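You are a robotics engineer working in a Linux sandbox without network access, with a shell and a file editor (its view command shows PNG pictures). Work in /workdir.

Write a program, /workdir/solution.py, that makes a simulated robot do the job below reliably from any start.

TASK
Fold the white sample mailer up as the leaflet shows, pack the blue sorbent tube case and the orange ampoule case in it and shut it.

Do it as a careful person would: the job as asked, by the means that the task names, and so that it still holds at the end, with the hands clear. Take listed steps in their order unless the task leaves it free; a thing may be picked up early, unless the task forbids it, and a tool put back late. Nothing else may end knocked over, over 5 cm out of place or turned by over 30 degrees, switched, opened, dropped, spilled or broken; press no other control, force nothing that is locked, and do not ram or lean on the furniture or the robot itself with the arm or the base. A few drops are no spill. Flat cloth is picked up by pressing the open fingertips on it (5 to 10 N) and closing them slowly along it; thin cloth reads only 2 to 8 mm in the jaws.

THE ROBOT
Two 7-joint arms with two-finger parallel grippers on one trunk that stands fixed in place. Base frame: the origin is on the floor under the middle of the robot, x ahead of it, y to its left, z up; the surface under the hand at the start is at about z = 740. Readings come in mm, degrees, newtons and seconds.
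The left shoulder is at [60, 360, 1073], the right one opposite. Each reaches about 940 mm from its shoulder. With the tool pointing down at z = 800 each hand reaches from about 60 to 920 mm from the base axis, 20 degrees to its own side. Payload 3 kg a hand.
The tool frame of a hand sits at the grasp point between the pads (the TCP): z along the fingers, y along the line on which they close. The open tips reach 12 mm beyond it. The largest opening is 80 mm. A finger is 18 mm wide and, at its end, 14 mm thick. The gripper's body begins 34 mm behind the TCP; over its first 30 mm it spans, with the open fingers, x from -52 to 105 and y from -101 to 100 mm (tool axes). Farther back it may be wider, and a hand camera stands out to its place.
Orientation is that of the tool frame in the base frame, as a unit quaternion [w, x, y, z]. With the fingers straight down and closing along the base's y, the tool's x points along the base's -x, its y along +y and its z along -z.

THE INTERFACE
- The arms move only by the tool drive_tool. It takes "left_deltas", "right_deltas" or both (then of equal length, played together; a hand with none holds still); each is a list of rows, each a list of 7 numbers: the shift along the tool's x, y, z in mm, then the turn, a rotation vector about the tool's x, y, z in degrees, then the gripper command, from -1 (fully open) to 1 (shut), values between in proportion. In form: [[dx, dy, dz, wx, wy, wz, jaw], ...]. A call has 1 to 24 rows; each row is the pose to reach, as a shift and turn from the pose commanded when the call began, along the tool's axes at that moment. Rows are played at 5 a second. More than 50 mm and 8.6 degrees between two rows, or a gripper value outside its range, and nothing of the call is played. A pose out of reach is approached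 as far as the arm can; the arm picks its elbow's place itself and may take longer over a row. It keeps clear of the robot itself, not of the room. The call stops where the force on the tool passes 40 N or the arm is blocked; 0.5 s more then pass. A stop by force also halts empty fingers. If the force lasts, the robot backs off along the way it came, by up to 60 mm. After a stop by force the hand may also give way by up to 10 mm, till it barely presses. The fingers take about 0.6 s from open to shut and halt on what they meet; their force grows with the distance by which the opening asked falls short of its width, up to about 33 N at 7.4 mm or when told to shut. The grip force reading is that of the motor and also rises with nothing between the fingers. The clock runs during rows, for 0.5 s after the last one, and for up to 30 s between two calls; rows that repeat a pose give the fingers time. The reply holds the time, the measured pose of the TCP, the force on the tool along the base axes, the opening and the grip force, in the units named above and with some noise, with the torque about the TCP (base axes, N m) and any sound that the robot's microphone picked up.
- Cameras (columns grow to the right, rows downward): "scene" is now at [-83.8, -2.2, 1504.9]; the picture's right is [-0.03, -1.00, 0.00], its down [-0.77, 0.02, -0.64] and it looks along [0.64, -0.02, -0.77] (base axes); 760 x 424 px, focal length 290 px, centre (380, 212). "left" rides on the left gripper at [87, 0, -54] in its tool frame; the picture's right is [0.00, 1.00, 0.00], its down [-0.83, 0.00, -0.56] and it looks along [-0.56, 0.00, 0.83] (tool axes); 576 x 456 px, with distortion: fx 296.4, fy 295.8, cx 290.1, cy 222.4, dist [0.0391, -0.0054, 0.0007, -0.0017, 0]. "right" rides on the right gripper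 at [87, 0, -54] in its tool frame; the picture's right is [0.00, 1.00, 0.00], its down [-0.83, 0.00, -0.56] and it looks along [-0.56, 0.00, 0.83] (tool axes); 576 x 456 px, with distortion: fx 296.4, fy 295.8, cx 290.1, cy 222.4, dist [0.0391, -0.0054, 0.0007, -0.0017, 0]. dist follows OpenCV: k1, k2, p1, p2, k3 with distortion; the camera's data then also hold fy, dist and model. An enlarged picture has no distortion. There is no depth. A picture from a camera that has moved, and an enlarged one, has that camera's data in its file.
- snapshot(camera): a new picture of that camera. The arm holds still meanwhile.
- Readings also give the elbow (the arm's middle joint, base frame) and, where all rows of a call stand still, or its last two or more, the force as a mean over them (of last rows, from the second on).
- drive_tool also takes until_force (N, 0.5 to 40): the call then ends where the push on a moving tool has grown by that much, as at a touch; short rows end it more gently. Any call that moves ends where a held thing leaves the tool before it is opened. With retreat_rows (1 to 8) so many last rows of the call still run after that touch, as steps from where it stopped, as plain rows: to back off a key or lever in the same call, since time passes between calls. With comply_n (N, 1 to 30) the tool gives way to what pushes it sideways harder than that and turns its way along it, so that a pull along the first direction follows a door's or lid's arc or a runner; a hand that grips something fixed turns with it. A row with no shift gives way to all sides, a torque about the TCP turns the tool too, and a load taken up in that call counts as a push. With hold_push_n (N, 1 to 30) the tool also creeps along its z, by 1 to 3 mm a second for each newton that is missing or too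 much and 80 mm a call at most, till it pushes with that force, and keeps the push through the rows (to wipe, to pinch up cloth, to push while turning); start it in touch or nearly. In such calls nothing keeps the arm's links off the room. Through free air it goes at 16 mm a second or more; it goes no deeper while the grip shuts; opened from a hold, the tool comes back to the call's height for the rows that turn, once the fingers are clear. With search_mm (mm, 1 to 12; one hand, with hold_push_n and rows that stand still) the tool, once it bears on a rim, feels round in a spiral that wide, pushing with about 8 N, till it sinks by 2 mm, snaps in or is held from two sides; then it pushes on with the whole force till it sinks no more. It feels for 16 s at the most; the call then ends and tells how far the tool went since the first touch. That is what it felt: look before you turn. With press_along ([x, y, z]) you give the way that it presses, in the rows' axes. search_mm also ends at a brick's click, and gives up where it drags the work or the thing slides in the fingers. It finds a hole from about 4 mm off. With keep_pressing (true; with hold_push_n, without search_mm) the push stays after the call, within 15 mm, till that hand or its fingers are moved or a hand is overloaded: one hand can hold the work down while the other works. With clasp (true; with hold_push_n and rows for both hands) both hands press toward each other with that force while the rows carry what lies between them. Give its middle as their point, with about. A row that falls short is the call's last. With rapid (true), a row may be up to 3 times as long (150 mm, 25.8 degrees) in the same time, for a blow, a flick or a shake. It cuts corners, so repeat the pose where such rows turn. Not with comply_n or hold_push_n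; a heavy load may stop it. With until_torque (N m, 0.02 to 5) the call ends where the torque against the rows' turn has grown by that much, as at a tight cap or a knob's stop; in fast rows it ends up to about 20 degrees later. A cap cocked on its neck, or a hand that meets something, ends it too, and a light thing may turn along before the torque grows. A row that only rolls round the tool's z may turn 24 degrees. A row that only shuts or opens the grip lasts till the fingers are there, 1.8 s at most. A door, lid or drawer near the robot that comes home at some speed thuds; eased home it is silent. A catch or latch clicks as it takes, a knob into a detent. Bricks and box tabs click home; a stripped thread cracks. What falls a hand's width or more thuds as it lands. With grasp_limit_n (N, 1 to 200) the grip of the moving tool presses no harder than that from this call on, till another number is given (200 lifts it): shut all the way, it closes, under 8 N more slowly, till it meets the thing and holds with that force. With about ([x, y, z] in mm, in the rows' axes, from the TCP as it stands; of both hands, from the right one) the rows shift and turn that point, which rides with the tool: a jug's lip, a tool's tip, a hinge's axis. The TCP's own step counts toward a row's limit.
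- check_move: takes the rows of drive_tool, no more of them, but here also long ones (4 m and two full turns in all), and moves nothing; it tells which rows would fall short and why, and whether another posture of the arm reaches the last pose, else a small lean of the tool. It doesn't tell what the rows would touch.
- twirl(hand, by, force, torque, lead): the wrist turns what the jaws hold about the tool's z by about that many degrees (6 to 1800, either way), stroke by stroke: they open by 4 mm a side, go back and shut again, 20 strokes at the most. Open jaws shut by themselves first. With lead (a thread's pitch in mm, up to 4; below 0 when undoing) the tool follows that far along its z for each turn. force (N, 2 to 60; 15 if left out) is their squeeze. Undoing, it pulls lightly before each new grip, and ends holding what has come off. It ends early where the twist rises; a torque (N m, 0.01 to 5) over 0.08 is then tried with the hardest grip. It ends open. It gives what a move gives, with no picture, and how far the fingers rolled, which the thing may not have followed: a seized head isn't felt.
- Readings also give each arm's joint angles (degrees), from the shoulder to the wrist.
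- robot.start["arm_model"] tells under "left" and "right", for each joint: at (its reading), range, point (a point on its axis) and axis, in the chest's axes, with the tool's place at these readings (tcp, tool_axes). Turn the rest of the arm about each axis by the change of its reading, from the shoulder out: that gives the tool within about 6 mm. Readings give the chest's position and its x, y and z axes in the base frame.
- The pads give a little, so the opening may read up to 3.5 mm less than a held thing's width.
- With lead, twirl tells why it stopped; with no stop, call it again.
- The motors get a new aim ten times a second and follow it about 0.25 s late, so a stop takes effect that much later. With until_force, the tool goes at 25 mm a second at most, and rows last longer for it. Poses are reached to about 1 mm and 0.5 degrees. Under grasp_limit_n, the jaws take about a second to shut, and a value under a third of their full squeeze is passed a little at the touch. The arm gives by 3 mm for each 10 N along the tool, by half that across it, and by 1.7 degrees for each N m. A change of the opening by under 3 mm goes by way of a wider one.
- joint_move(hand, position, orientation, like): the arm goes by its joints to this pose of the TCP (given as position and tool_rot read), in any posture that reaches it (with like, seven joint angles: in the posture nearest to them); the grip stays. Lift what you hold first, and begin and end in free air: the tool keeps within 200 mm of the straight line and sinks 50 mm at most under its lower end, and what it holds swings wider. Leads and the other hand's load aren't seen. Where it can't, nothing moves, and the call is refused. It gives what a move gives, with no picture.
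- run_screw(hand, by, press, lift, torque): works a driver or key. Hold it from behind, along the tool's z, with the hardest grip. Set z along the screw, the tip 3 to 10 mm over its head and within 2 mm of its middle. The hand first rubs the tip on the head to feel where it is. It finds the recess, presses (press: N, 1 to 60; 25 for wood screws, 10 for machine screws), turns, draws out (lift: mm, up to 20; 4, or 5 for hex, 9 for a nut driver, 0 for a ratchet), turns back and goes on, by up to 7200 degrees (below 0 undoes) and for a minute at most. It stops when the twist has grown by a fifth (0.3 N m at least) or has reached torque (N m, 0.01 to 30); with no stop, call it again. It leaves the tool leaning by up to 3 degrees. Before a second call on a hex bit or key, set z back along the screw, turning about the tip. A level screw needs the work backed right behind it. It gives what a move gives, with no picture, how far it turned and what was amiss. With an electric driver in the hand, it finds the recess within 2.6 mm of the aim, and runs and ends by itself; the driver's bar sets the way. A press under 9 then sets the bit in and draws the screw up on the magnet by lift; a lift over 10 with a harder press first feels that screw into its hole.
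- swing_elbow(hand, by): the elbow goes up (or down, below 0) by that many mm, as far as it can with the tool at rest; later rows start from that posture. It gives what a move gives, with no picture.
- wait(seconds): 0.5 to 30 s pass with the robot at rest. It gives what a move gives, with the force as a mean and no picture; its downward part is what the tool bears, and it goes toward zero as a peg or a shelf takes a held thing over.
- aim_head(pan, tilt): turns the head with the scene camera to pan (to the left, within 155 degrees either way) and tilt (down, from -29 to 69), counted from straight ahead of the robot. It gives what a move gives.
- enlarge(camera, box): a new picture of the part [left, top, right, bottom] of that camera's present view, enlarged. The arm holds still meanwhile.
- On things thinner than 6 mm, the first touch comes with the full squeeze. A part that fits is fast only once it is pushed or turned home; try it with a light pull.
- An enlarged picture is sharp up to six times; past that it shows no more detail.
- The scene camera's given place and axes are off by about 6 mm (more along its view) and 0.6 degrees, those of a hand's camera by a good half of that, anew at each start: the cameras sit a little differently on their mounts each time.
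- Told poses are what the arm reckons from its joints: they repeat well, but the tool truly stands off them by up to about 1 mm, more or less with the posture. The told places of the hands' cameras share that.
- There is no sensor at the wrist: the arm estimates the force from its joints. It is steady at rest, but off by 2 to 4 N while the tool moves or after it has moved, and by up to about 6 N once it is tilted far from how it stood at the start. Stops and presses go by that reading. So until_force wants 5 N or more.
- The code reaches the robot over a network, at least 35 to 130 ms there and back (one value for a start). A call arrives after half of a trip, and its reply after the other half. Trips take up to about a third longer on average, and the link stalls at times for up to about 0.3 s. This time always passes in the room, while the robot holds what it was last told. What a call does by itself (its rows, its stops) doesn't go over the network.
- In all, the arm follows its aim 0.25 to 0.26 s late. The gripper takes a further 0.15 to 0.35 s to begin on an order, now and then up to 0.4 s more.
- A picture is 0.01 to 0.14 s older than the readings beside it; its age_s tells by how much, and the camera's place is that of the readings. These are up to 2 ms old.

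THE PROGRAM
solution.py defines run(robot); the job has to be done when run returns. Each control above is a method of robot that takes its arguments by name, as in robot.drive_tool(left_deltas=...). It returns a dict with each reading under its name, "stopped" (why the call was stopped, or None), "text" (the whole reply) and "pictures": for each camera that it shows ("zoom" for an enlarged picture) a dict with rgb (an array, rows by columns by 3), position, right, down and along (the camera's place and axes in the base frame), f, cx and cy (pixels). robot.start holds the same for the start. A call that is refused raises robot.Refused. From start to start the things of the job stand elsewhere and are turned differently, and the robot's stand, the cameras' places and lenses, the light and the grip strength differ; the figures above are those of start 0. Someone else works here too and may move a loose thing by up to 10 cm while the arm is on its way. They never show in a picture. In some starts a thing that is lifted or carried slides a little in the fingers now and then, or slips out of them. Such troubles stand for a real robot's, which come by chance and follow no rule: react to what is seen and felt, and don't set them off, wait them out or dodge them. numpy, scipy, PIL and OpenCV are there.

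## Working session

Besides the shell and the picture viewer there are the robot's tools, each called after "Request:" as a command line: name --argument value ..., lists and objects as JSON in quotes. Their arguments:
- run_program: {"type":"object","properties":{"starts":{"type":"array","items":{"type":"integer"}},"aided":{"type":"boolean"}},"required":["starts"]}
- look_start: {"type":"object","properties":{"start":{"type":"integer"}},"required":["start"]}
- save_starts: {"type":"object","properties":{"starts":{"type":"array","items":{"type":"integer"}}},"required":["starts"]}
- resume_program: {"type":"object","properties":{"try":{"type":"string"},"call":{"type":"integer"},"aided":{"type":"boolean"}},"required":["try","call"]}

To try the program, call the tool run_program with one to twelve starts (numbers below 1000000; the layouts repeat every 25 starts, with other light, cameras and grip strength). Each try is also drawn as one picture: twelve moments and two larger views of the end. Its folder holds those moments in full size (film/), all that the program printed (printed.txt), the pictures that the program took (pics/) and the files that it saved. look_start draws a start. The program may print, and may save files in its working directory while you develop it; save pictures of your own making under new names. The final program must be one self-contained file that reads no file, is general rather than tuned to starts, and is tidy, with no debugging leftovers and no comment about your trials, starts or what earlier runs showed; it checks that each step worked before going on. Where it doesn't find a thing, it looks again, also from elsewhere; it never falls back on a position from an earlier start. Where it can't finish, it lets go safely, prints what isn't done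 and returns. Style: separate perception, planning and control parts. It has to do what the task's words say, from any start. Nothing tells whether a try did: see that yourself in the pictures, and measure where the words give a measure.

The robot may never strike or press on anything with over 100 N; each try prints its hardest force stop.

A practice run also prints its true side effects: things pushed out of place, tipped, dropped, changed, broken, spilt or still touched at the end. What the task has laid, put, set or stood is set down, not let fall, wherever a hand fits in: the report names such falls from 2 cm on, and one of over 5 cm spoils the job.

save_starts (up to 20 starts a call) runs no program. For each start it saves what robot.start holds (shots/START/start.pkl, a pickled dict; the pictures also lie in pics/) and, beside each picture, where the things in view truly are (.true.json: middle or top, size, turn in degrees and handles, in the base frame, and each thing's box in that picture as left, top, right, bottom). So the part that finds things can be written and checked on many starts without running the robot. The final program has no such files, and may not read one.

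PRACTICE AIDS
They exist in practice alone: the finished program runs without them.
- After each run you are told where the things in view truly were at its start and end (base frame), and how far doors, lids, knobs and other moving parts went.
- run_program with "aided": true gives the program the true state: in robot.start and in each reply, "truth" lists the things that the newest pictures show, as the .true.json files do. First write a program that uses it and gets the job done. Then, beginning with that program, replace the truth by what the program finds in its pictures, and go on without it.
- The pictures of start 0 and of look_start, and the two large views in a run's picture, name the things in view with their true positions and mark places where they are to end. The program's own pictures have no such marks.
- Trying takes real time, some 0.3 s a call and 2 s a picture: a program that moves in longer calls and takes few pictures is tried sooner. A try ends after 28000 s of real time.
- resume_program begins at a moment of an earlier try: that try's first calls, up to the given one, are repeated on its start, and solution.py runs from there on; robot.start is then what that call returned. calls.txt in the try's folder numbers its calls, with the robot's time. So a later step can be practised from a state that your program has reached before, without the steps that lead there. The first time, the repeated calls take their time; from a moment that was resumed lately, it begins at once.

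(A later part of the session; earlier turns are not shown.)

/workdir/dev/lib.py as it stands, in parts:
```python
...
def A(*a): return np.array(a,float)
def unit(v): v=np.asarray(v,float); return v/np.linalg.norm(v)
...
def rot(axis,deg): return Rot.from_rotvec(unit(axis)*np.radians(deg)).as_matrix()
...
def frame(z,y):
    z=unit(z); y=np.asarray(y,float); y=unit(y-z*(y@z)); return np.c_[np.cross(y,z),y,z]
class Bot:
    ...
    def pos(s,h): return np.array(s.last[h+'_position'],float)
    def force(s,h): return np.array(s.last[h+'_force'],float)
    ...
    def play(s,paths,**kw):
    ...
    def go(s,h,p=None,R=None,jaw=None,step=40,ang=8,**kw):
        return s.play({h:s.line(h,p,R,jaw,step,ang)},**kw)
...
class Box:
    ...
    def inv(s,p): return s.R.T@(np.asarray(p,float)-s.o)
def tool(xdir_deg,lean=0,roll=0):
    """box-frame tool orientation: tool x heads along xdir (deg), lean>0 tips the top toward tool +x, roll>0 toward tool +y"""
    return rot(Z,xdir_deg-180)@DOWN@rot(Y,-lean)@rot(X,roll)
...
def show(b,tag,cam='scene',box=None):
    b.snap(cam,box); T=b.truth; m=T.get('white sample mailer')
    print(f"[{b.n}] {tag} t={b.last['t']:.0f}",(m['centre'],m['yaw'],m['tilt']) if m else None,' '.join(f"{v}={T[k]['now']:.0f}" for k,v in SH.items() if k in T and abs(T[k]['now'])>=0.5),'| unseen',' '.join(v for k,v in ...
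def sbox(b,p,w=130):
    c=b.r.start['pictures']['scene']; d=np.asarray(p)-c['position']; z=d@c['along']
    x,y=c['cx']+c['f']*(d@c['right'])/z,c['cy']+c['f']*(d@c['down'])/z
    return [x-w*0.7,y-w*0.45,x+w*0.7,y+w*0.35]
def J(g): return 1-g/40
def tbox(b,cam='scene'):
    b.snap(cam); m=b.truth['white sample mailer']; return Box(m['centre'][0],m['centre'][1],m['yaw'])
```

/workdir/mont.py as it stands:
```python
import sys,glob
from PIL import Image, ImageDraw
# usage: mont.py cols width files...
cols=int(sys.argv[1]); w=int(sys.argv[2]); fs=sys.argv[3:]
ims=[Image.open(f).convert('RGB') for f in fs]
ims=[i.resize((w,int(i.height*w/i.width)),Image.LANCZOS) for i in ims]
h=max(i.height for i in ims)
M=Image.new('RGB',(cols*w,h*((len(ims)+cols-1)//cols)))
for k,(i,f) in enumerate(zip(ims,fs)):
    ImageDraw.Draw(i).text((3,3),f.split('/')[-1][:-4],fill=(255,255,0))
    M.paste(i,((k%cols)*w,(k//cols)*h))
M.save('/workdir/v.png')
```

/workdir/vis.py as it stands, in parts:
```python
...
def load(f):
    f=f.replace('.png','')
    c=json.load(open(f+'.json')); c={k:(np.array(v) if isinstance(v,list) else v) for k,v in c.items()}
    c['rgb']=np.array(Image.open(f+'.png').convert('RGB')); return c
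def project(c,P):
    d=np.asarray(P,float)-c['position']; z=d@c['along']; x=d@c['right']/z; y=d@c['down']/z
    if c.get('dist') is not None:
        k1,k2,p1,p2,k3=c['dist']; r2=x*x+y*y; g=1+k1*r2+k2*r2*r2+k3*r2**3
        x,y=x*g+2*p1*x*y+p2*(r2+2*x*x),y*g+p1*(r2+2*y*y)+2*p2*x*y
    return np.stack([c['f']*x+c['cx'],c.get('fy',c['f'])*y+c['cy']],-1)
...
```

View /workdir/v.png

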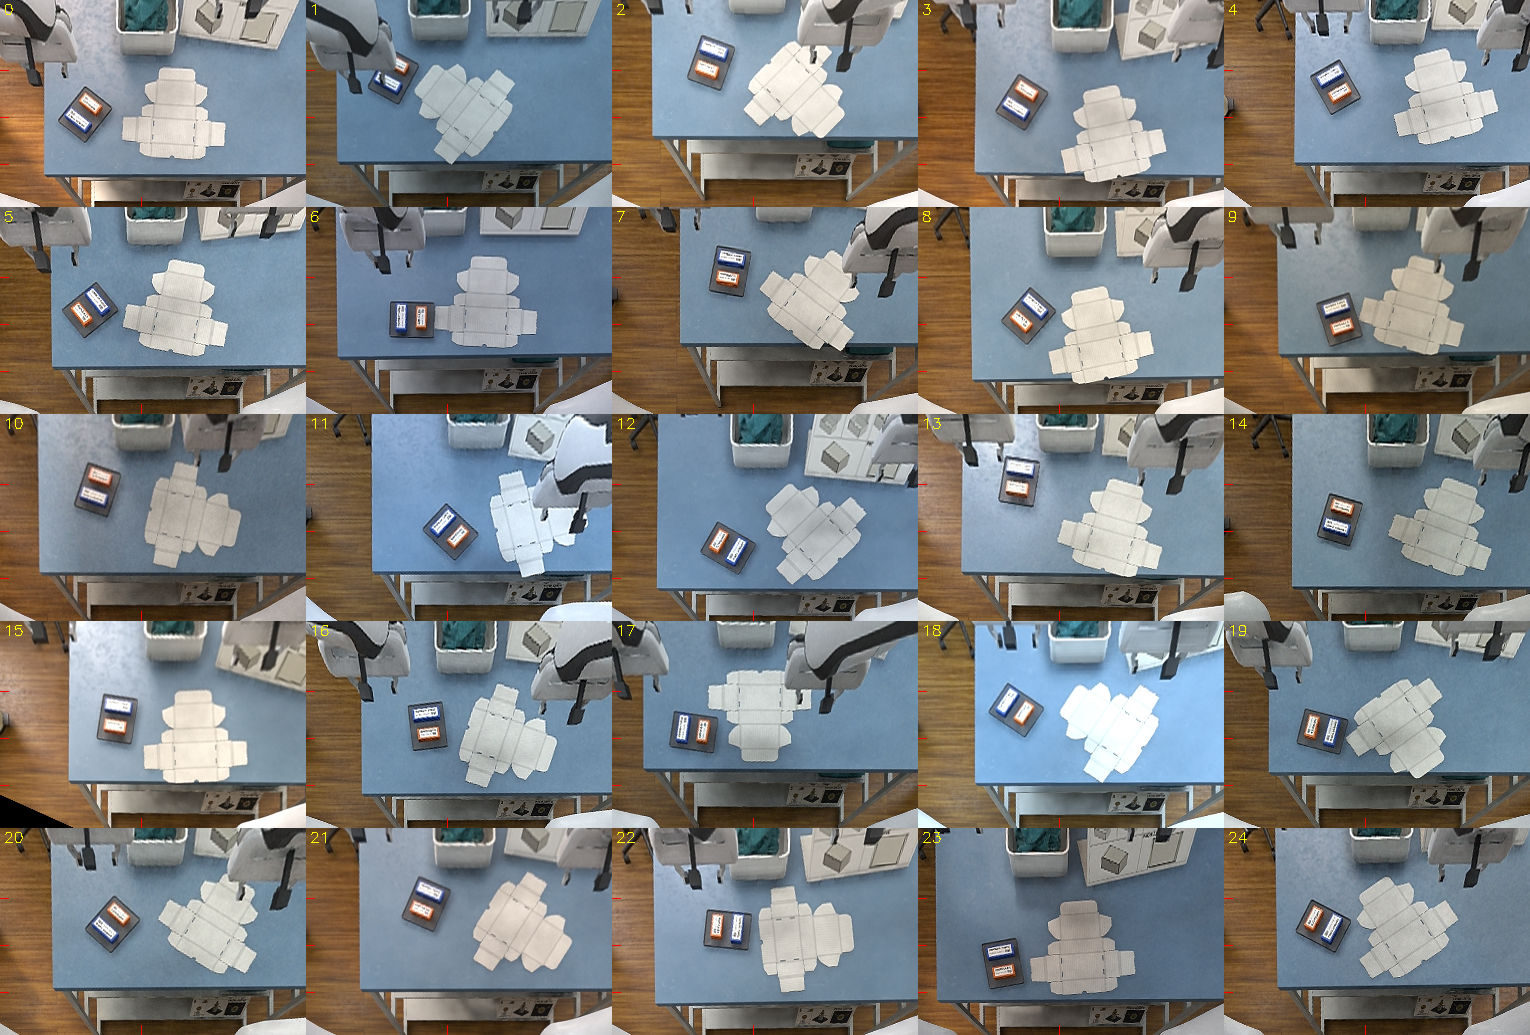

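```bash
cd /workdir; cat > dev/arm.py <<'E'
import pickle,sys
exec(open('/workdir/dev/lib.py').read())
S0=pickle.load(open('/workdir/shots/0/start.pkl','rb'))
class Arm:
    def __init__(s,h,S=S0):
        m=S['arm_model'][h]; s.h=h; s.at=A(*m['at']); s.lim=np.array(m['range']); s.pt=np.array(m['point'])+S['chest position']; s.ax=np.array([unit(a) for a in m['axis']])
        s.tcp=np.array(m['tcp'])+S['chest position']; s.R=np.array(m['tool_axes']).T
    def fk(s,q):
        R=np.eye(3); t=np.zeros(3); P=[];Ax=[]
        for p,a,d in zip(s.pt,s.ax,np.radians(q-s.at)):
            P.append(R@p+t); Ax.append(R@a)
            r=cv2.Rodrigues(a*d)[0]; t=t+R@(p-r@p); R=R@r
        return R@s.tcp+t,R@s.R,np.array(P),np.array(Ax)
    def ik(s,p,R,q,it=60,w=0.02):
        q=np.array(q,float); mid=s.lim.mean(1); span=s.lim[:,1]-s.lim[:,0]
        for i in range(it):
            t,Rt,P,Ax=s.fk(q); e=np.r_[(p-t)/300,cv2.Rodrigues(R@Rt.T)[0].ravel()]
            Jm=np.r_[np.cross(Ax,t-P).T/300,Ax.T]
            Ji=Jm.T@np.linalg.inv(Jm@Jm.T+1e-4*np.eye(6))
            x=(q-mid)/span*2
            dq=Ji@e-(np.eye(7)-Ji@Jm)@(x**3)*0.3*(i<it-8)
            dq*=min(1,0.3/np.abs(dq).max())
            q=np.clip(q+np.degrees(dq),s.lim[:,0]+2,s.lim[:,1]-2)
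        t,Rt,P,Ax=s.fk(q)
        return q,np.linalg.norm(p-t)+3*np.degrees(np.linalg.norm(cv2.Rodrigues(R@Rt.T)[0])),P
if __name__=='__main__':
    a=Arm('right')
    for y in (-100,-200,-300):
      for x in (350,500):
        q=a.at
        for al in (120,90,60,30,0):
            c=A(x,y,741); d=A(-np.cos(np.radians(al)),0,np.sin(np.radians(al)))
            R=frame(-d,np.cross(-d,-Y)); p=c+d*45
            q,e,P=a.ik(p,R,q); 
            if al in(120,0): print(x,y,al,R[:,0],q,round(e,1),'elbow',P[3],'wrist',P[5])
E
python3 dev/arm.py
```

```text
350 -100 120 [ 0. -1.  0.] [ 18.3  24.1  15.2 136.   13.7  46.8 -68.1] 0.0 elbow [ 245.  -276.  1328.7] wrist [ 405.3 -132.9 1000. ]
350 -100 0 [-0. -1. -0.] [142.9  97.  -29.5 120.6 135.6 -31.  -87. ] 77.8 elbow [-158.7 -143.6  963.1] wrist [ 82.1 -95.7 656.6]
500 -100 120 [ 0. -1.  0.] [ 13.   39.   13.3 107.5   4.6  61.7 -67.7] 0.0 elbow [ 310.3 -282.6 1267.9] wrist [ 555.5 -133.4  999.9]
500 -100 0 [-0. -1. -0.] [154.8  97.  -46.4 146.3  -0.3  -2.2  49.9] 192.5 elbow [-192.3 -175.5  977.9] wrist [ 161.6 -116.3  818.3]
350 -200 120 [ 0. -1.  0.] [ 12.2  19.   10.1 144.5  11.   45.3 -77.2] 0.0 elbow [ 232.6 -308.  1345.3] wrist [ 401.7 -219.5 1002.1]
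350 -200 0 [-0. -1. -0.] [ 95.6  53.7 -10.1 153.9 -94.2  83.  117. ] 1.3 elbow [  45.1  -57.2 1194.6] wrist [  98.  -159.5  819.2]
500 -200 120 [ 0. -1.  0.] [  5.7  34.3  10.9 115.5   2.3  59.6 -75.3] 0.0 elbow [ 302.3 -320.2 1288.3] wrist [ 552.3 -222.3 1001.8]
500 -200 0 [-0. -1. -0.] [160.1  97.  -23.8 151.8  51.4  -9.3  18.1] 230.9 elbow [-215.  -225.1  959.4] wrist [ 126.1 -239.5  765.3]
350 -300 120 [ 0. -1.  0.] [  4.3  16.2   4.5 149.2   4.5  44.4 -85.2] 0.0 elbow [ 226.1 -341.3 1353.5] wrist [ 400.1 -307.3 1003. ]
350 -300 0 [-0. -1. -0.] [159.6  84.2 -23.4 162.5 -57.1  25.2 117. ] 7.3 elbow [-230.4 -217.  1029.3] wrist [  98.  -256.8  817.7]
500 -300 120 [ 0. -1.  0.] [ -1.5  31.7   7.8 119.7  -1.1  58.7 -82.9] 0.0 elbow [ 296.  -355.  1298.7] wrist [ 550.4 -310.8 1002.9]
500 -300 0 [-0. -1. -0.] [131.1  97.  -19.7 147.2  73.7 -31.   -3. ] 201.5 elbow [-118.9 -112.4  957.3] wrist [ 153.9 -283.2  732.2]/workdir/dev/arm.py:22: RuntimeWarning: divide by zero encountered in scalar divide
  dq*=min(1,0.3/np.abs(dq).max())
```

```bash
cd /workdir; cat > /tmp/t.py <<'E'
import sys; sys.path.insert(0,'/workdir/dev')
from arm import *
import warnings; warnings.simplefilter('ignore')
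for h in('left','right'):
  a=Arm(h)
  for hd in (180,135,90,45,0,-45,-90,-135):
    q,e,P=a.ik(A(450,-80,760),tool(hd),a.at); print(h,hd,q,round(e,1))
a=Arm('right')
for y in (-80,-200):
  for lean in (0,15,25,35,45):
    q,e,P=a.ik(A(295,y,745),tool(180,lean),a.at); print(y,lean,q,round(e,1),P[3],P[5])
E
python3 /tmp/t.py; python3 - <<'E'
import sys; sys.path.insert(0,'/workdir')
from vis import *
c=load('/workdir/shots/0/pics/000_scene.png')
for x in range(320,390,5):
    p=project(c,[x,-300,740]); print(x,c['rgb'][int(round(p[1])),int(p[0])],end='; ')
E
```

```text
left 180 [ 60.   37.8 -10.6 116.4  14.4  27.   38.6] 0.0
left 135 [ 37.3  37.8  10.3 116.4 -14.   27.   13. ] 0.0
left 90 [ 29.   39.2  18.1 115.8 -24.3  28.6 -25.2] 0.0
left 45 [ 26.4  39.9  20.6 115.5 -27.5  29.3 -68.1] 0.0
left 0 [111.4  76.7 -68.8 110.3  84.1  65.8 117. ] 203.7
left -45 [110.   73.3 -66.4 110.4  81.2  62.7 117. ] 69.8
left -90 [ 96.2  53.5 -47.8 112.1  59.7  43.6 101.8] 0.0
left -135 [ 83.1  44.5 -33.2 114.   42.9  34.3  65.5] 0.0
right 180 [ 45.6  27.1  -7.6 138.4  13.5  15.1  25.8] 0.0
right 135 [ 73.5  32.7 -30.9 135.4  46.8  22.4  47.2] 0.0
right 90 [ 89.7  41.1 -46.  133.2  63.4  31.9  82.2] 0.0
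right 45 [102.4  53.8 -58.7 131.8  76.8  45.  117. ] 13.6
right 0 [109.3  65.3 -65.9 131.3  85.3  56.3 117. ] 143.2
right -45 [  8.3  29.7  21.8 136.7 -35.3  18.6 -73.7] 0.0
right -90 [ 13.4  28.7  17.5 137.3 -29.2  17.2 -33.1] 0.0
right -135 [ 21.4  27.5  11.1 138.1 -19.2  15.6   4.7] 0.0
-80 0 [ 63.7  22.7  -4.5 155.4  40.7   2.6  18.9] 0.0 [ 153.5 -185.4 1332.7] [ 211.7 -108.6  952. ]
-80 15 [ -39.1   71.7   67.3  154.1 -116.9   70.6  117. ] 8.8 [ 348.7 -496.3 1141.8] [ 283.8 -156.3  956.3]
-80 25 [ -42.9   86.1   66.2  158.2 -133.1   89.6  117. ] 6.8 [ 344.  -520.9 1060.9] [ 246.4 -156.8  950.7]
-80 35 [ -43.1   93.4   61.6  161.  -148.5  101.9  117. ] 4.6 [ 338.4 -520.8 1015. ] [ 210.6 -157.4  938.6]
-80 45 [-52.5 -56.2 143.7 159.9  37.7 -23.7  68.4] 0.0 [ -83.7  -92.6 1193.3] [ 125.7 -161.9  868.4]
-200 0 [ 25.5  20.5  17.8 168.5  37.4 -10.2   5.3] 0.0 [ 215.3 -257.8 1341.5] [ 207.4 -208.2  952. ]
-200 15 [-94.7 -36.8 135.9 172.  -24.2 -31.   71.4] 12.9 [ 136.7 -128.7 1290.4] [ 218.5 -279.3  937. ]
-200 25 [-84.8 -45.1 139.8 172.   -6.3 -31.   71.9] 52.9 [  88.7  -87.9 1251.2] [ 192.6 -267.7  917.9]
-200 35 [-71.9 -55.5 142.4 172.    6.2 -31.   81.1] 78.5 [  15.6  -61.6 1198.1] [ 169.4 -267.3  901. ]
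-200 45 [-58.  -65.9 146.2 172.   17.9 -31.   92. ] 74.6 [ -68.9  -67.3 1139.2] [ 149.  -274.1  886.3]
320 [97 89 78]; 325 [93 82 71]; 330 [91 82 74]; 335 [96 92 88]; 340 [80 81 82]; 345 [82 86 89]; 350 [58 65 70]; 355 [52 60 72]; 360 [45 58 73]; 365 [135 157 178]; 370 [129 150 172]; 375 [124 145 168]; 380 [124 147 169]; 385 [126 150 169]; 
```

```bash
cd /workdir; cat >> dev/lib.py <<'E'
def sind(a): return np.sin(np.radians(a))
def cosd(a): return np.cos(np.radians(a))
def pose(B,c,tip,R):
    R=B.R@R; return B.P(tip)-R@A(*c),R
def st(b,B,tag):
    print(f'  {tag}:',*[f"{h[0]} p{B.inv(b.pos(h))} F{b.force(h)@B.R} g{b.last[h+'_finger_gap']}" for h in('left','right')])
E
cat > dev/e1.py <<'E'
def run(robot):
    b=Bot(robot); B=tbox(b)
    Rh=tool(90,15); ch=(8.9,0,12)
    b.go('right',*pose(B,ch,(0,0,120),Rh),-1)
    b.go('right',*pose(B,ch,(0,0,8),Rh))
    b.go('right',*pose(B,ch,(0,0,1),Rh),step=2); st(b,B,'press')
    B2=Box(600,-220,-180)
    b.go('right',*pose(B2,ch,(0,0,1),Rh),step=10); st(b,B2,'dragged')
    b.go('right',*pose(B2,ch,(0,0,12),Rh)); zb=sbox(b,B2.P(0,-20,20),110)
    show(b,'dragged','scene',zb); B=tbox(b)
    b.go('right',*pose(B,ch,(0,0,-5),Rh),step=3); st(b,B,'hold')
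    def E(a,i=0,t=0): return A(0,-54-(58.5-i)*cosd(a)-(1.4-t)*sind(a),1.4+(58.5-i)*sind(a)-(1.4-t)*cosd(a))
    def L(u,a,i,t,d,lean,roll,yaw):
        return (*pose(B,(-8.9,-u,12-d),E(a,i,t)+X*u,tool(-90,lean,roll)@rot(Z,yaw)),J(40))
    p,R,j=L(34,0,-8,0,0,0,0,3)
    b.go('left',p+Z*120,R,j); b.go('left',p+Z*6,R); b.go('left',p,R,step=2); st(b,B,'down')
    for i in (-3,-1,1,2,3):
        b.play({'left':[L(34,0,i,0,0,0,0,3)]*2}); st(b,B,f'i={i}')
    b.play({'left':[L(34,a,3,a/7,0,0,a*.85,3) for a in (1,3,5,7)]}); st(b,B,'lift'); show(b,'lift','scene',zb)
E
cat dev/lib.py dev/e1.py > solution.py; python3 -c "
exec(open('dev/lib.py').read())
R=tool(-90,0,6)@rot(Z,3); print(R@A(-8.9,-34,12),R@A(-8.9,34,12))"
```

```text
[35.5  7.1 -8.3] [-32.   10.7 -15.4]
```

```bash
cd /workdir; sed -i 's/,0,0,0,0,3)/,0,0,0,0,-3)/g; s/a\*.85,3)/a*.85,-3)/' dev/e1.py; cat >> dev/e1.py <<'E'
    d=68*np.tan(np.radians(6))
    b.play({'left':[L(34,7,3,1,0,0,6,y) for y in (-1.5,0)]+[L(-34,7,3,1,d,0,6,y) for y in (1.5,3)]}); st(b,B,'swap'); show(b,'swap','scene',zb)
    b.play({'left':[L(-34,a,3,a/7,d,l,r,y) for a,l,r,y in ((8,3,3,3),(10,8,0,3),(13,14,0,1.5),(16,20,0,0))]}); st(b,B,'lean'); show(b,'lean','scene',zb)
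    def arc(a0,a1,i=2):
        b.play({'left':[L(-34,a,i,2,d,20,0,0) for a in np.linspace(a0,a1,4)[1:]]}); st(b,B,a1); show(b,f'arc {a1}','scene',zb)
    for a0,a1 in ((16,22),(22,30),(30,45),(45,60)): arc(a0,a1)
    for a0,a1 in ((60,50),(50,40),(40,30)): arc(a0,a1,0)
E
cat dev/lib.py dev/e1.py > solution.py; grep -n "L(34" dev/e1.py
```

```text
15:    p,R,j=L(34,0,-8,0,0,0,0,-3)
18:        b.play({'left':[L(34,0,i,0,0,0,0,-3)]*2}); st(b,B,f'i={i}')
19:    b.play({'left':[L(34,a,3,a/7,0,0,a*.85,-3) for a in (1,3,5,7)]}); st(b,B,'lift'); show(b,'lift','scene',zb)
21:    b.play({'left':[L(34,7,3,1,0,0,6,y) for y in (-1.5,0)]+[L(-34,7,3,1,d,0,6,y) for y in (1.5,3)]}); st(b,B,'swap'); show(b,'swap','scene',zb)
```

Request:
run_program --starts '[22]' --aided true

```text
start 22: the program ran to its end; ended at 38 s after 37 calls; force stops 1, the hardest at 40 N; side effects: sample mailer is still touched; picture: runs/019_start22/film.png
truly, at the start (base frame, mm): white sample mailer middle [621.0, -141.0, 741.0], turned -175.0 degrees; blue sorbent tube case middle [659.0, 68.0, 752.0], turned 173.0 degrees; white sample mailer inside top [622.0, -145.0, 743.0], turned -175.0 degrees; orange ampoule case middle [669.0, 151.0, 752.0], turned 173.0 degrees; grey post tray middle [664.0, 109.0, 744.0], turned 173.0 degrees; white sample mailer right back ear middle [515.0, -233.0, 741.0], turned to 0.0 degrees (shut 90.0, open 0.0); white sample mailer back wall middle [629.0, -224.0, 741.0], turned to -0.0 degrees (shut 90.0, open 0.0); white sample mailer front wall middle [614.0, -58.0, 741.0], turned to 0.0 degrees (shut 90.0, open 0.0); white sample mailer right lid wing middle [533.0, -315.0, 741.0], turned to 0.0 degrees (shut 90.0, open 0.0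); white sample mailer lid middle [636.0, -306.0, 741.0], turned to -0.0 degrees (shut 90.0, open 0.0); white sample mailer right front ear middle [501.0, -69.0, 741.0], turned to -0.0 degrees (shut 90.0, open 0.0); white sample mailer right outer wall middle [499.0, -152.0, 741.0], turned to -0.0 degrees (shut 90.0, open 0.0); white sample mailer right wall top middle [466.0, -155.0, 741.0], turned to 0.0 degrees (shut 90.0, open 0.0); white sample mailer right inner wall middle [434.0, -158.0, 741.0], turned to 0.0 degrees (shut 90.0, open 0.0); white sample mailer tuck flap middle [643.0, -384.0, 741.0], turned to -0.0 degrees (shut 90.0, open 0.0); white sample mailer left front ear middle [727.0, -49.0, 741.0], turned to -0.0 degrees (shut 90.0, open 0.0)
truly, at the end (base frame, mm): white sample mailer middle [617.0, -189.0, 741.0], turned -174.0 degrees; blue sorbent tube case middle [659.0, 68.0, 752.0], turned 173.0 degrees; white sample mailer inside top [618.0, -193.0, 743.0], turned -174.0 degrees; orange ampoule case middle [669.0, 151.0, 752.0], turned 173.0 degrees; white sample mailer front wall middle [609.0, -106.0, 742.0], turned to 0.1 degrees (shut 90.0, open 0.0); white sample mailer back wall middle [625.0, -272.0, 741.0], turned to 0.0 degrees (shut 90.0, open 0.0); white sample mailer right outer wall middle [495.0, -201.0, 742.0], turned to 0.0 degrees (shut 90.0, open 0.0); white sample mailer right front ear middle [496.0, -118.0, 742.0], turned to 0.1 degrees (shut 90.0, open 0.0); white sample mailer left front ear middle [723.0, -96.0, 742.0], turned to 0.0 degrees (shut 90.0, open 0.0); white sample mailer left outer wall middle [740.0, -177.0, 742.0], turned to 0.0 degrees (shut 90.0, open 0.0); white sample mailer right back ear middle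 [512.0, -282.0, 742.0], turned to 0.2 degrees (shut 90.0, open 0.0); white sample mailer left back ear middle [738.0, -260.0, 742.0], turned to 0.0 degrees (shut 90.0, open 0.0); white sample mailer right wall top middle [462.0, -204.0, 742.0], turned to 0.0 degrees (shut 90.0, open 0.0); white sample mailer left wall top middle [773.0, -174.0, 742.0], turned to -0.0 degrees (shut 90.0, open 0.0); white sample mailer lid middle [633.0, -354.0, 741.0], turned to -0.0 degrees (shut 90.0, open 0.0); white sample mailer right inner wall middle [430.0, -207.0, 742.0], turned to 0.0 degrees (shut 90.0, open 0.0)
truly, parts that move: white sample mailer right back ear turns from 90 (shut) to 0 (open) degrees: 0 at the start, 0 to 0.2 on the way, 0.2 at the end; white sample mailer back wall turns from 90 (shut) to 0 (open) degrees: -0 at the start, -0 to -0 on the way, 0 at the end; white sample mailer front wall turns from 90 (shut) to 0 (open) degrees: 0 at the start, -0.1 to 0.1 on the way, 0.1 at the end; white sample mailer right lid wing turns from 90 (shut) to 0 (open) degrees: 0 at the start, 0 to 0 on the way, 0 at the end; white sample mailer lid turns from 90 (shut) to 0 (open) degrees: -0 at the start, -0 to -0 on the way, -0 at the end; white sample mailer right front ear turns from 90 (shut) to 0 (open) degrees: -0 at the start, -0 to 0.1 on the way, 0.1 at the end; white sample mailer right outer wall turns from 90 (shut) to 0 (open) degrees: -0 at the start, -0 to 0.1 on the way, 0 at the end; white sample mailer right wall top turns from 90 (shut) to 0 (open) degrees: 0 at the start, 0 to 0 on the way, 0 at the end
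 after the stop); the commanded pose is now the measured one
  hold: l p[  29.1 -328.8  266. ] F[ 0.3 -0.9  0.3] g80.0 r p[ 0.5 -0.7 16.9] F[-0.7  0.3  1.6] g79.9
  down: l p[   0.2 -131.    15. ] F[ 1.  -0.6  6.1] g40.1 r p[ 0.1 -0.3 17. ] F[-1.5  0.  -0.8] g80.0
  i=-3: l p[   0.2 -126.6   15.1] F[-0.7 -2.6  7. ] g40.0 r p[ 0.2 -0.3 17.1] F[-1.4  0.1 -0.6] g80.0
  i=-1: l p[  -0.5 -124.4   15. ] F[-1.9 -1.1  5.8] g39.9 r p[ 0.3 -0.2 17.1] F[-1.3 -0.5 -0.2] g80.0
  i=1: l p[  -0.5 -122.3   14.9] F[-0.4 -1.1  5.1] g39.8 r p[ 0.2 -0.2 17.1] F[-1.3 -0.4  1.1] g80.0
  i=2: l p[  -0.1 -121.4   15. ] F[-0.3 -1.4  5.7] g39.9 r p[ 0.3 -0.2 17.1] F[-1.2 -0.8  1.5] g80.0
  i=3: l p[   0.  -120.4   14.9] F[-0.1 -2.2  6.3] g39.9 r p[ 0.3 -0.2 17.1] F[-0.8 -0.   1.8] g80.0
  lift: l p[  -0.5 -119.8   16.3] F[-0.7  1.8  1.2] g40.0 r p[ 0.2 -0.1 17.1] F[-1.4  0.7  0. ] g80.0
[19] lift t=25 ([617.0, -185.0, 741.0], -174.0, 0)  | unseen T li lw rw
  swap: l p[  -0.9 -119.4   16.1] F[-0.8  2.  -0.8] g40.0 r p[ 0.2 -0.2 17.1] F[-1.7  0.7 -0.3] g80.0
[21] swap t=27 ([617.0, -188.0, 741.0], -174.0, 0)  | unseen T li lw rw
  lean: l p[   0.2 -117.6   19.3] F[0.4 0.9 0.9] g40.0 r p[ 0.2 -0.1 17.1] F[-1.3  0.3 -0.1] g80.0
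[23] lean t=28 ([617.0, -189.0, 741.0], -174.0, 0)  | unseen T li lw rw
  22: l p[  -0.3 -116.5   24.5] F[-0.3  2.2 -0.3] g40.0 r p[ 0.2 -0.1 17.1] F[-0.2 -0.2  0.4] g80.0
[25] arc 22 t=30 ([617.0, -189.0, 741.0], -174.0, 0)  | unseen T li lw rw
  30: l p[  -0.4 -113.2   31.4] F[-1.5  0.7  0.1] g40.0 r p[ 0.2 -0.1 17.1] F[-0.2 -0.1 -0.3] g80.0
[27] arc 30 t=31 ([617.0, -189.0, 741.0], -174.0, 0)  | unseen T li lw rw
  45: l p[  -0.  -103.7   42.7] F[-0.1  3.1  0.1] g40.0 r p[ 0.2 -0.2 17.1] F[-2.   0.1  0.6] g80.0
[29] arc 45 t=32 ([617.0, -189.0, 741.0], -174.0, 0)  | unseen T li lw rw
  60: l p[  0.4 -92.   52. ] F[0.6 1.1 1.8] g40.0 r p[ 0.2 -0.2 17.1] F[-1.7 -0.4  0.6] g80.0
[31] arc 60 t=34 ([617.0, -189.0, 741.0], -174.0, 0)  | unseen T li lw rw
  50: l p[   0.  -100.9   47.8] F[-0.1  1.2  0.2] g40.0 r p[ 0.2 -0.2 17.1] F[-2.  -0.   1.2] g80.0
[33] arc 50 t=35 ([617.0, -189.0, 741.0], -174.0, 0)  | unseen T li lw rw
  40: l p[   0.5 -109.    40.3] F[0.2 2.1 0.6] g40.0 r p[ 0.2 -0.1 17.1] F[-0.5 -0.1  1.1] g80.0
[35] arc 40 t=36 ([617.0, -189.0, 741.0], -174.0, 0)  | unseen T li lw rw
  30: l p[  -0.2 -114.9   32.2] F[-0.1  2.1  1.2] g40.0 r p[ 0.2 -0.1 17.1] F[-1.2  0.3  0.5] g80.0
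[37] arc 30 t=38 ([617.0, -189.0, 741.0], -174.0, 0)  | unseen T li lw rw
```

```bash
cd /workdir; head -12 runs/019*/printed.txt; cat runs/019*/calls.txt | head -14; python3 mont.py 3 500 runs/019*/pics/0{09,10,19,31}_*.png
```

```text
  press: l p[  40.9 -286.8  266.1] F[-0.1 -0.6  0.7] g80.0 r p[-0.7 -5.  17.1] F[ 0.7 -0.4  5.3] g79.9
  dragged: l p[  44.7 -361.3  266.1] F[ 1.6  0.3 -1.6] g80.0 r p[-0.3 -5.7 16.9] F[-1.3 -3.6  7.6] g80.0
[7] dragged t=9 ([613.0, -184.0, 742.0], -175.0, 0)  | unseen T li ri lw
   > 9 stopped in row 14 (right hand): the force on the tool passed its limit at 40 N (the readings are from after the stop); the commanded pose is now the measured one
  hold: l p[  29.1 -328.8  266. ] F[ 0.3 -0.9  0.3] g80.0 r p[ 0.5 -0.7 16.9] F[-0.7  0.3  1.6] g79.9
  down: l p[   0.2 -131.    15. ] F[ 1.  -0.6  6.1] g40.1 r p[ 0.1 -0.3 17. ] F[-1.5  0.  -0.8] g80.0
  i=-3: l p[   0.2 -126.6   15.1] F[-0.7 -2.6  7. ] g40.0 r p[ 0.2 -0.3 17.1] F[-1.4  0.1 -0.6] g80.0
  i=-1: l p[  -0.5 -124.4   15. ] F[-1.9 -1.1  5.8] g39.9 r p[ 0.3 -0.2 17.1] F[-1.3 -0.5 -0.2] g80.0
  i=1: l p[  -0.5 -122.3   14.9] F[-0.4 -1.1  5.1] g39.8 r p[ 0.2 -0.2 17.1] F[-1.3 -0.4  1.1] g80.0
  i=2: l p[  -0.1 -121.4   15. ] F[-0.3 -1.4  5.7] g39.9 r p[ 0.3 -0.2 17.1] F[-1.2 -0.8  1.5] g80.0
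  i=3: l p[   0.  -120.4   14.9] F[-0.1 -2.2  6.3] g39.9 r p[ 0.3 -0.2 17.1] F[-0.8 -0.   1.8] g80.0
  lift: l p[  -0.5 -119.8   16.3] F[-0.7  1.8  1.2] g40.0 r p[ 0.2 -0.1 17.1] F[-1.4  0.7  0. ] g80.0
1 0.1 s snapshot
2 3.1 s drive_tool
3 4.3 s drive_tool
4 5.7 s drive_tool
5 8.2 s drive_tool
6 9.1 s drive_tool
7 9.2 s enlarge
8 9.3 s snapshot
9 12.9 s drive_tool
10 15.8 s drive_tool
11 17.0 s drive_tool
12 18.2 s drive_tool
13 19.3 s drive_tool
14 20.3 s drive_toolTraceback (most recent call last):
  File "/workdir/mont.py", line 5, in <module>
    ims=[Image.open(f).convert('RGB') for f in fs]
         ~~~~~~~~~~^^^
    fp = builtins.open(filename, "rb")
FileNotFoundError: [Errno 2] No such file or directory: 'runs/019*/pics/010_*.png'
```

View /workdir/v.png

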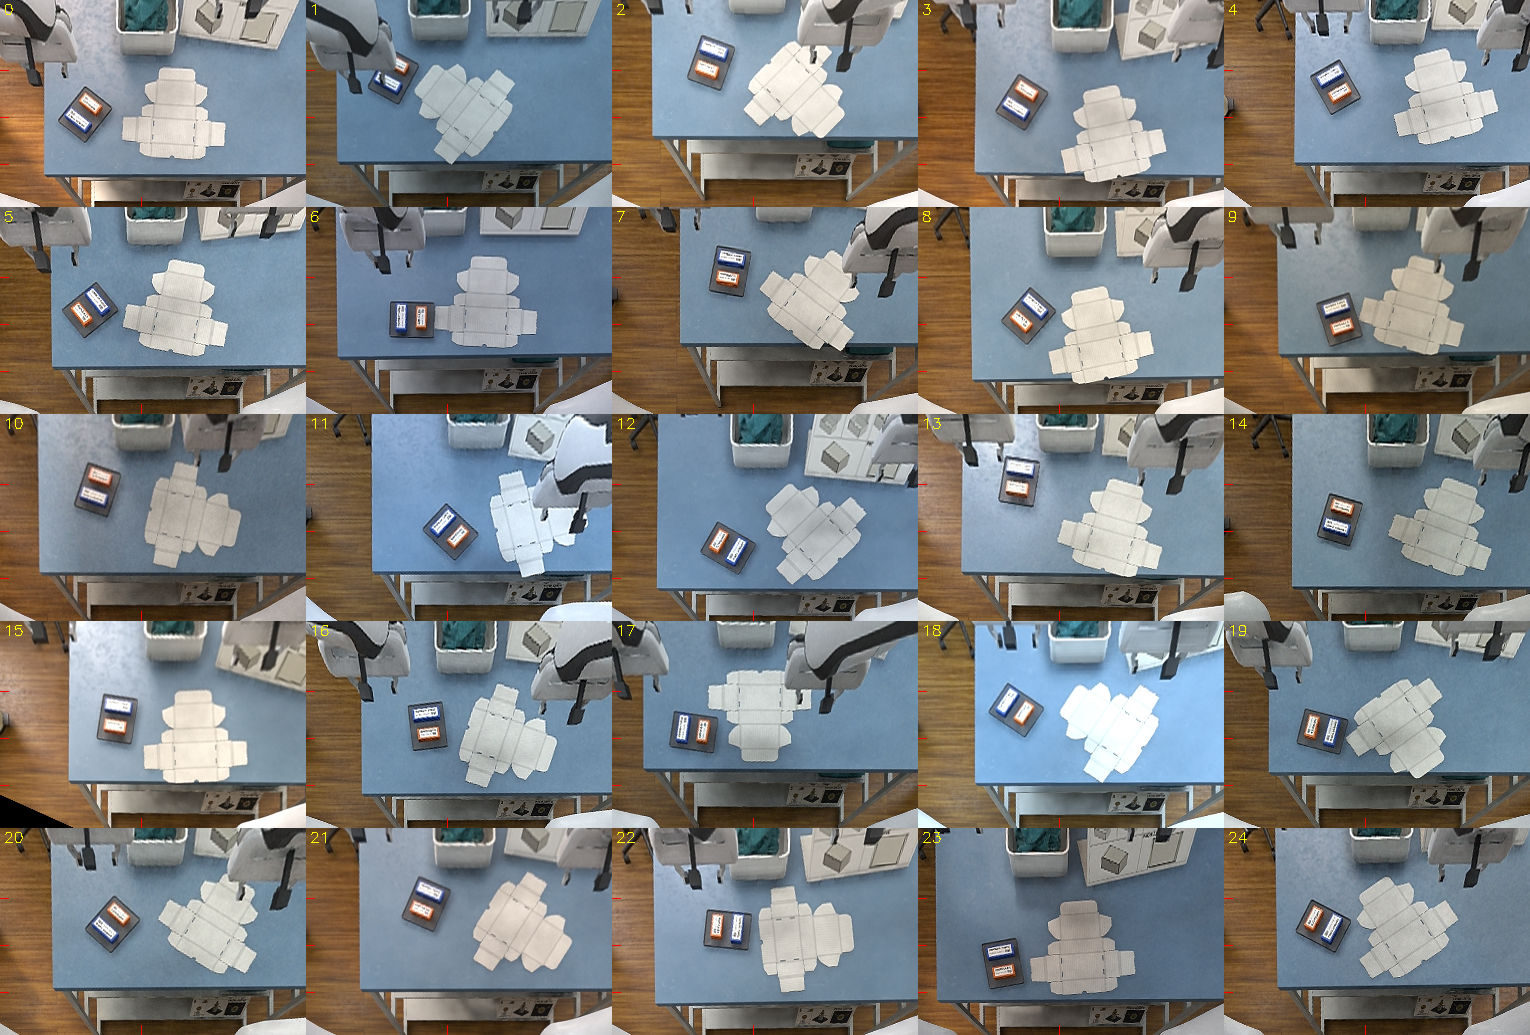

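```bash
cd /workdir; cat > dev/e1.py <<'E'
def run(robot):
    b=Bot(robot); B=tbox(b); zb=sbox(b,B.P(0,20,20),120)
    def drag(R,c,at,z,jaw,dx,dy,dyaw,step=10):
        B=tbox(b)
        b.go('right',*pose(B,c,(*at,20),R),jaw)
        b.go('right',*pose(B,c,(*at,7),R))
        b.go('right',*pose(B,c,(*at,z),R),step=2); st(b,B,'press')
        B2=Box(B.o[0]+dx,B.o[1]+dy,B.yaw+dyaw)
        b.go('right',*pose(B2,c,(*at,z),R),step=step,ang=4); st(b,B2,'dragged')
        b.go('right',*pose(B2,c,(*at,20),R)); B3=tbox(b); print('want',dx,dy,dyaw,'got',B3.o-B.o,B3.yaw-B.yaw)
    b.go('right',*pose(B,(0,0,12),(0,40,120),tool(90)),-1)
    drag(tool(90),(0,0,12),(0,50),1.5,-1,0,-40,0)
    drag(tool(90),(0,0,12),(0,50),1.5,-1,0,0,-20)
    drag(tool(90),(0,0,12),(0,50),-1,-1,0,-30,0)
    drag(tool(90),(0,0,12),(0,50),1.5,1,0,-30,0)
    b.go('right',b.p['right']+Z*50)
    drag(tool(0,-35),(-8.9,0,12),(-86.75,0),-0.5,J(43.5),0,30,0)
    drag(tool(0,-35),(-8.9,0,12),(-86.75,0),-0.5,J(43.5),30,0,0)
    drag(tool(0,-35),(-8.9,0,12),(-86.75,0),-0.5,J(43.5),0,0,20)
E
cat dev/lib.py dev/e1.py > solution.py; python3 - <<'E'
import sys; sys.path.insert(0,'/workdir/dev')
from arm import *
a=Arm('right'); B=Box(620,-240,-180)
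for hd,l,u in ((0,-35,-87),(0,-35,87),(180,-35,87)):
    print(a.ik(*pose(B,(-8.9,0,12),(u,0,0),tool(hd,l)),a.at)[:2])
E
```

```text
(array([ 9.1, 72.7, -0.4, 46.2,  5.5, 95.7,  7.6]), np.float64(8.276526715781663e-13))
(array([ 12.7,  39.6,  -0.8, 109.8,   8. ,  65.2,   6.3]), np.float64(3.694822225952521e-13))
(array([ 73.8,  47.3, -45.1, 130.3, 154.6,  15.6,  73. ]), np.float64(7.031142602530156e-13))
```

Request:
run_program --starts '[22]' --aided true

```text
start 22: the program ran to its end; ended at 34 s after 36 calls; force stops 0; side effects: sample mailer is still touched; picture: runs/020_start22/film.png
truly, at the start (base frame, mm): white sample mailer middle [621.0, -141.0, 741.0], turned -175.0 degrees; blue sorbent tube case middle [659.0, 68.0, 752.0], turned 173.0 degrees; white sample mailer inside top [622.0, -145.0, 743.0], turned -175.0 degrees; orange ampoule case middle [669.0, 151.0, 752.0], turned 173.0 degrees; grey post tray middle [664.0, 109.0, 744.0], turned 173.0 degrees; white sample mailer right back ear middle [515.0, -233.0, 741.0], turned to 0.0 degrees (shut 90.0, open 0.0); white sample mailer back wall middle [629.0, -224.0, 741.0], turned to -0.0 degrees (shut 90.0, open 0.0); white sample mailer front wall middle [614.0, -58.0, 741.0], turned to 0.0 degrees (shut 90.0, open 0.0); white sample mailer right lid wing middle [533.0, -315.0, 741.0], turned to 0.0 degrees (shut 90.0, open 0.0); white sample mailer lid middle [636.0, -306.0, 741.0], turned to -0.0 degrees (shut 90.0, open 0.0); white sample mailer right front ear middle [501.0, -69.0, 741.0], turned to -0.0 degrees (shut 90.0, open 0.0); white sample mailer right outer wall middle [499.0, -152.0, 741.0], turned to -0.0 degrees (shut 90.0, open 0.0);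 white sample mailer right wall top middle [466.0, -155.0, 741.0], turned to 0.0 degrees (shut 90.0, open 0.0); white sample mailer right inner wall middle [434.0, -158.0, 741.0], turned to 0.0 degrees (shut 90.0, open 0.0); white sample mailer tuck flap middle [643.0, -384.0, 741.0], turned to -0.0 degrees (shut 90.0, open 0.0); white sample mailer left front ear middle [727.0, -49.0, 741.0], turned to -0.0 degrees (shut 90.0, open 0.0)
truly, at the end (base frame, mm): white sample mailer middle [623.0, -176.0, 741.0], turned -175.0 degrees; blue sorbent tube case middle [659.0, 68.0, 752.0], turned 173.0 degrees; white sample mailer inside top [623.0, -180.0, 743.0], turned -175.0 degrees; orange ampoule case middle [669.0, 151.0, 752.0], turned 173.0 degrees; white sample mailer left outer wall middle [745.0, -166.0, 741.0], turned to 0.0 degrees (shut 90.0, open 0.0); white sample mailer left wall top middle [778.0, -164.0, 742.0], turned to 0.0 degrees (shut 90.0, open 0.0); white sample mailer left back ear middle [743.0, -249.0, 742.0], turned to 0.1 degrees (shut 90.0, open 0.0); white sample mailer left front ear middle [729.0, -85.0, 742.0], turned to 0.0 degrees (shut 90.0, open 0.0); white sample mailer left inner wall middle [810.0, -161.0, 742.0], turned to 0.0 degrees (shut 90.0, open 0.0); white sample mailer back wall middle [629.0, -260.0, 741.0], turned to 0.0 degrees (shut 90.0, open 0.0); white sample mailer front wall middle [616.0, -93.0, 742.0], turned to 0.0 degrees (shut 90.0, open 0.0); white sample mailer left lid wing middle [739.0, -333.0, 742.0], turned to 0.1 degrees (shut 90.0, open 0.0); white sample mailer lid middle [636.0, -341.0, 742.0], turned to 0.0 degrees (shut 90.0, open 0.0); white sample mailer right outer wall middle [500.0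, -186.0, 742.0], turned to 0.0 degrees (shut 90.0, open 0.0); white sample mailer right back ear middle [516.0, -267.0, 742.0], turned to 0.1 degrees (shut 90.0, open 0.0); white sample mailer right front ear middle [503.0, -103.0, 742.0], turned to 0.0 degrees (shut 90.0, open 0.0)
truly, parts that move: white sample mailer right back ear turns from 90 (shut) to 0 (open) degrees: 0 at the start, 0 to 0.1 on the way, 0.1 at the end; white sample mailer back wall turns from 90 (shut) to 0 (open) degrees: -0 at the start, -0 to -0 on the way, 0 at the end; white sample mailer front wall turns from 90 (shut) to 0 (open) degrees: 0 at the start, 0 to 0 on the way, 0 at the end; white sample mailer right lid wing turns from 90 (shut) to 0 (open) degrees: 0 at the start, 0 to 0.1 on the way, 0.1 at the end; white sample mailer lid turns from 90 (shut) to 0 (open) degrees: -0 at the start, -0 to -0 on the way, 0 at the end; white sample mailer right front ear turns from 90 (shut) to 0 (open) degrees: -0 at the start, -0 to -0 on the way, 0 at the end; white sample mailer right outer wall turns from 90 (shut) to 0 (open) degrees: -0 at the start, -0 to -0 on the way, 0 at the end; white sample mailer right wall top turns from 90 (shut) to 0 (open) degrees: 0 at the start, 0 to 0 on the way, 0 at the end
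  press: l p[  40.9 -286.8  266.1] F[ 0.4 -0.1  1.2] g80.0 r p[-0.7 50.2 15.1] F[-0.2 -0.8  3.4] g80.0
  dragged: l p[  37.5 -326.6  266.1] F[ 1.4 -0.1 -1.4] g80.0 r p[ 0.1 50.6 15.2] F[ 0.5 -1.4  7. ] g79.9
want 0 -40 0 got [  1. -15.   0.] 1.0
  press: l p[  35.3 -302.1  266.1] F[ 1.5  0.  -1.3] g80.0 r p[-0.8 50.3 15.3] F[0.5 1.  3.4] g80.0
  dragged: l p[ 136.5 -271.8  266.1] F[ 1.1  0.1 -1.4] g80.0 r p[-0.6 50.3 15.1] F[-3.5  1.3  4.3] g79.9
want 0 0 -20 got [-2.  2.  0.] -1.0
  press: l p[  39.  -299.3  266.3] F[-0.7  1.1 -0.3] g80.0 r p[-0.2 50.2 15.1] F[2.5 1.1 8.5] g80.0
  dragged: l p[  36.1 -329.3  266.1] F[-1.2  1.3  0.7] g80.0 r p[-0.7 48.7 15.1] F[-0.7 -5.1  7.3] g79.9
want 0 -30 0 got [  1. -14.   0.] 0.0
  press: l p[  38.5 -313.4  266.2] F[-0.5  0.2 -0.5] g80.0 r p[-0.3 50.3 15.3] F[0.4 0.2 5.1] g0.0
  dragged: l p[  35.9 -343.2  266.2] F[-0.6  0.7  0.4] g80.0 r p[-0.3 49.8 15.3] F[-1.1 -2.5  3.4] g0.0
want 0 -30 0 got [ 1. -8.  0.] 0.0
   > 33 right hand out of reach, approached as far as the arm can: row 12 (row 12: the arm is stretched; short by 3.0 mm and 2.0 degrees)
  press: l p[  38.7 -321.5  266.2] F[-0.3  1.7  1.1] g80.0 r p[-82.    2.6  18.2] F[-0.9  1.1  6. ] g43.3
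   > 36 right hand out of reach, approached as far as the arm can: row 1 (row 1: the arm is stretched; short by 11.0 mm and 0.0 degrees)
   OFF 36 right 33.5 [14.3, 83.0, 1.2, 26.6, 3.9, 104.2, 7.8]
```

```bash
cd /workdir; cat > dev/e1.py <<'E'
def run(robot):
    b=Bot(robot); B=tbox(b)
    Rh=tool(90,15); ch=(8.9,0,12); zb=sbox(b,B.P(0,-20,20),110)
    b.go('right',*pose(B,ch,(0,-5,120),Rh),-1)
    b.go('right',*pose(B,ch,(0,-5,8),Rh))
    b.go('right',*pose(B,ch,(0,-5,-5),Rh),step=2); st(b,B,'hold'); B=tbox(b)
    def E(a,i=0,t=0): return A(0,-54-(58.5-i)*cosd(a)-(1.4-t)*sind(a),1.4+(58.5-i)*sind(a)-(1.4-t)*cosd(a))
    def L(u,a,i,t,d,lean,roll,yaw):
        return (*pose(B,(-8.9,-u,12-d),E(a,i,t)+X*u,tool(-90,lean,roll)@rot(Z,yaw)),J(40))
    p,R,j=L(34,0,-8,0,0,0,0,-3)
    b.go('left',p+Z*120,R,j); b.go('left',p+Z*6,R); b.go('left',p,R,step=2); st(b,B,'down')
    for i in (-3,-1,1,2,3):
        b.play({'left':[L(34,0,i,0,0,0,0,-3)]*2}); st(b,B,f'i={i}')
    b.play({'left':[L(34,a,3,a/7,0,0,a*.85,-3) for a in (1,3,5,7)]}); st(b,B,'lift'); show(b,'lift','scene',zb)
    d=68*np.tan(np.radians(6))
    b.play({'left':[L(34,7,3,1,0,0,6,y) for y in (-1.5,0)]+[L(-34,7,3,1,d,0,6,y) for y in (1.5,3)]}); st(b,B,'swap'); show(b,'swap','scene',zb)
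    b.play({'left':[L(-34,a,3,a/7,d,l,r,y) for a,l,r,y in ((8,3,3,3),(10,8,0,3),(13,14,0,1.5),(16,20,0,0))]}); st(b,B,'lean'); show(b,'lean','scene',zb)
    def arc(a0,a1,i=2):
        b.play({'left':[L(-34,a,i,2,d,20,0,0) for a in np.linspace(a0,a1,4)[1:]]}); st(b,B,a1); show(b,f'arc {a1}','scene',zb)
    for a0,a1 in ((16,22),(22,30),(30,45),(45,60)): arc(a0,a1)
    for a0,a1 in ((60,50),(50,40),(40,30)): arc(a0,a1,0)
E
cat dev/lib.py dev/e1.py > solution.py
```

```text
(no output)
```

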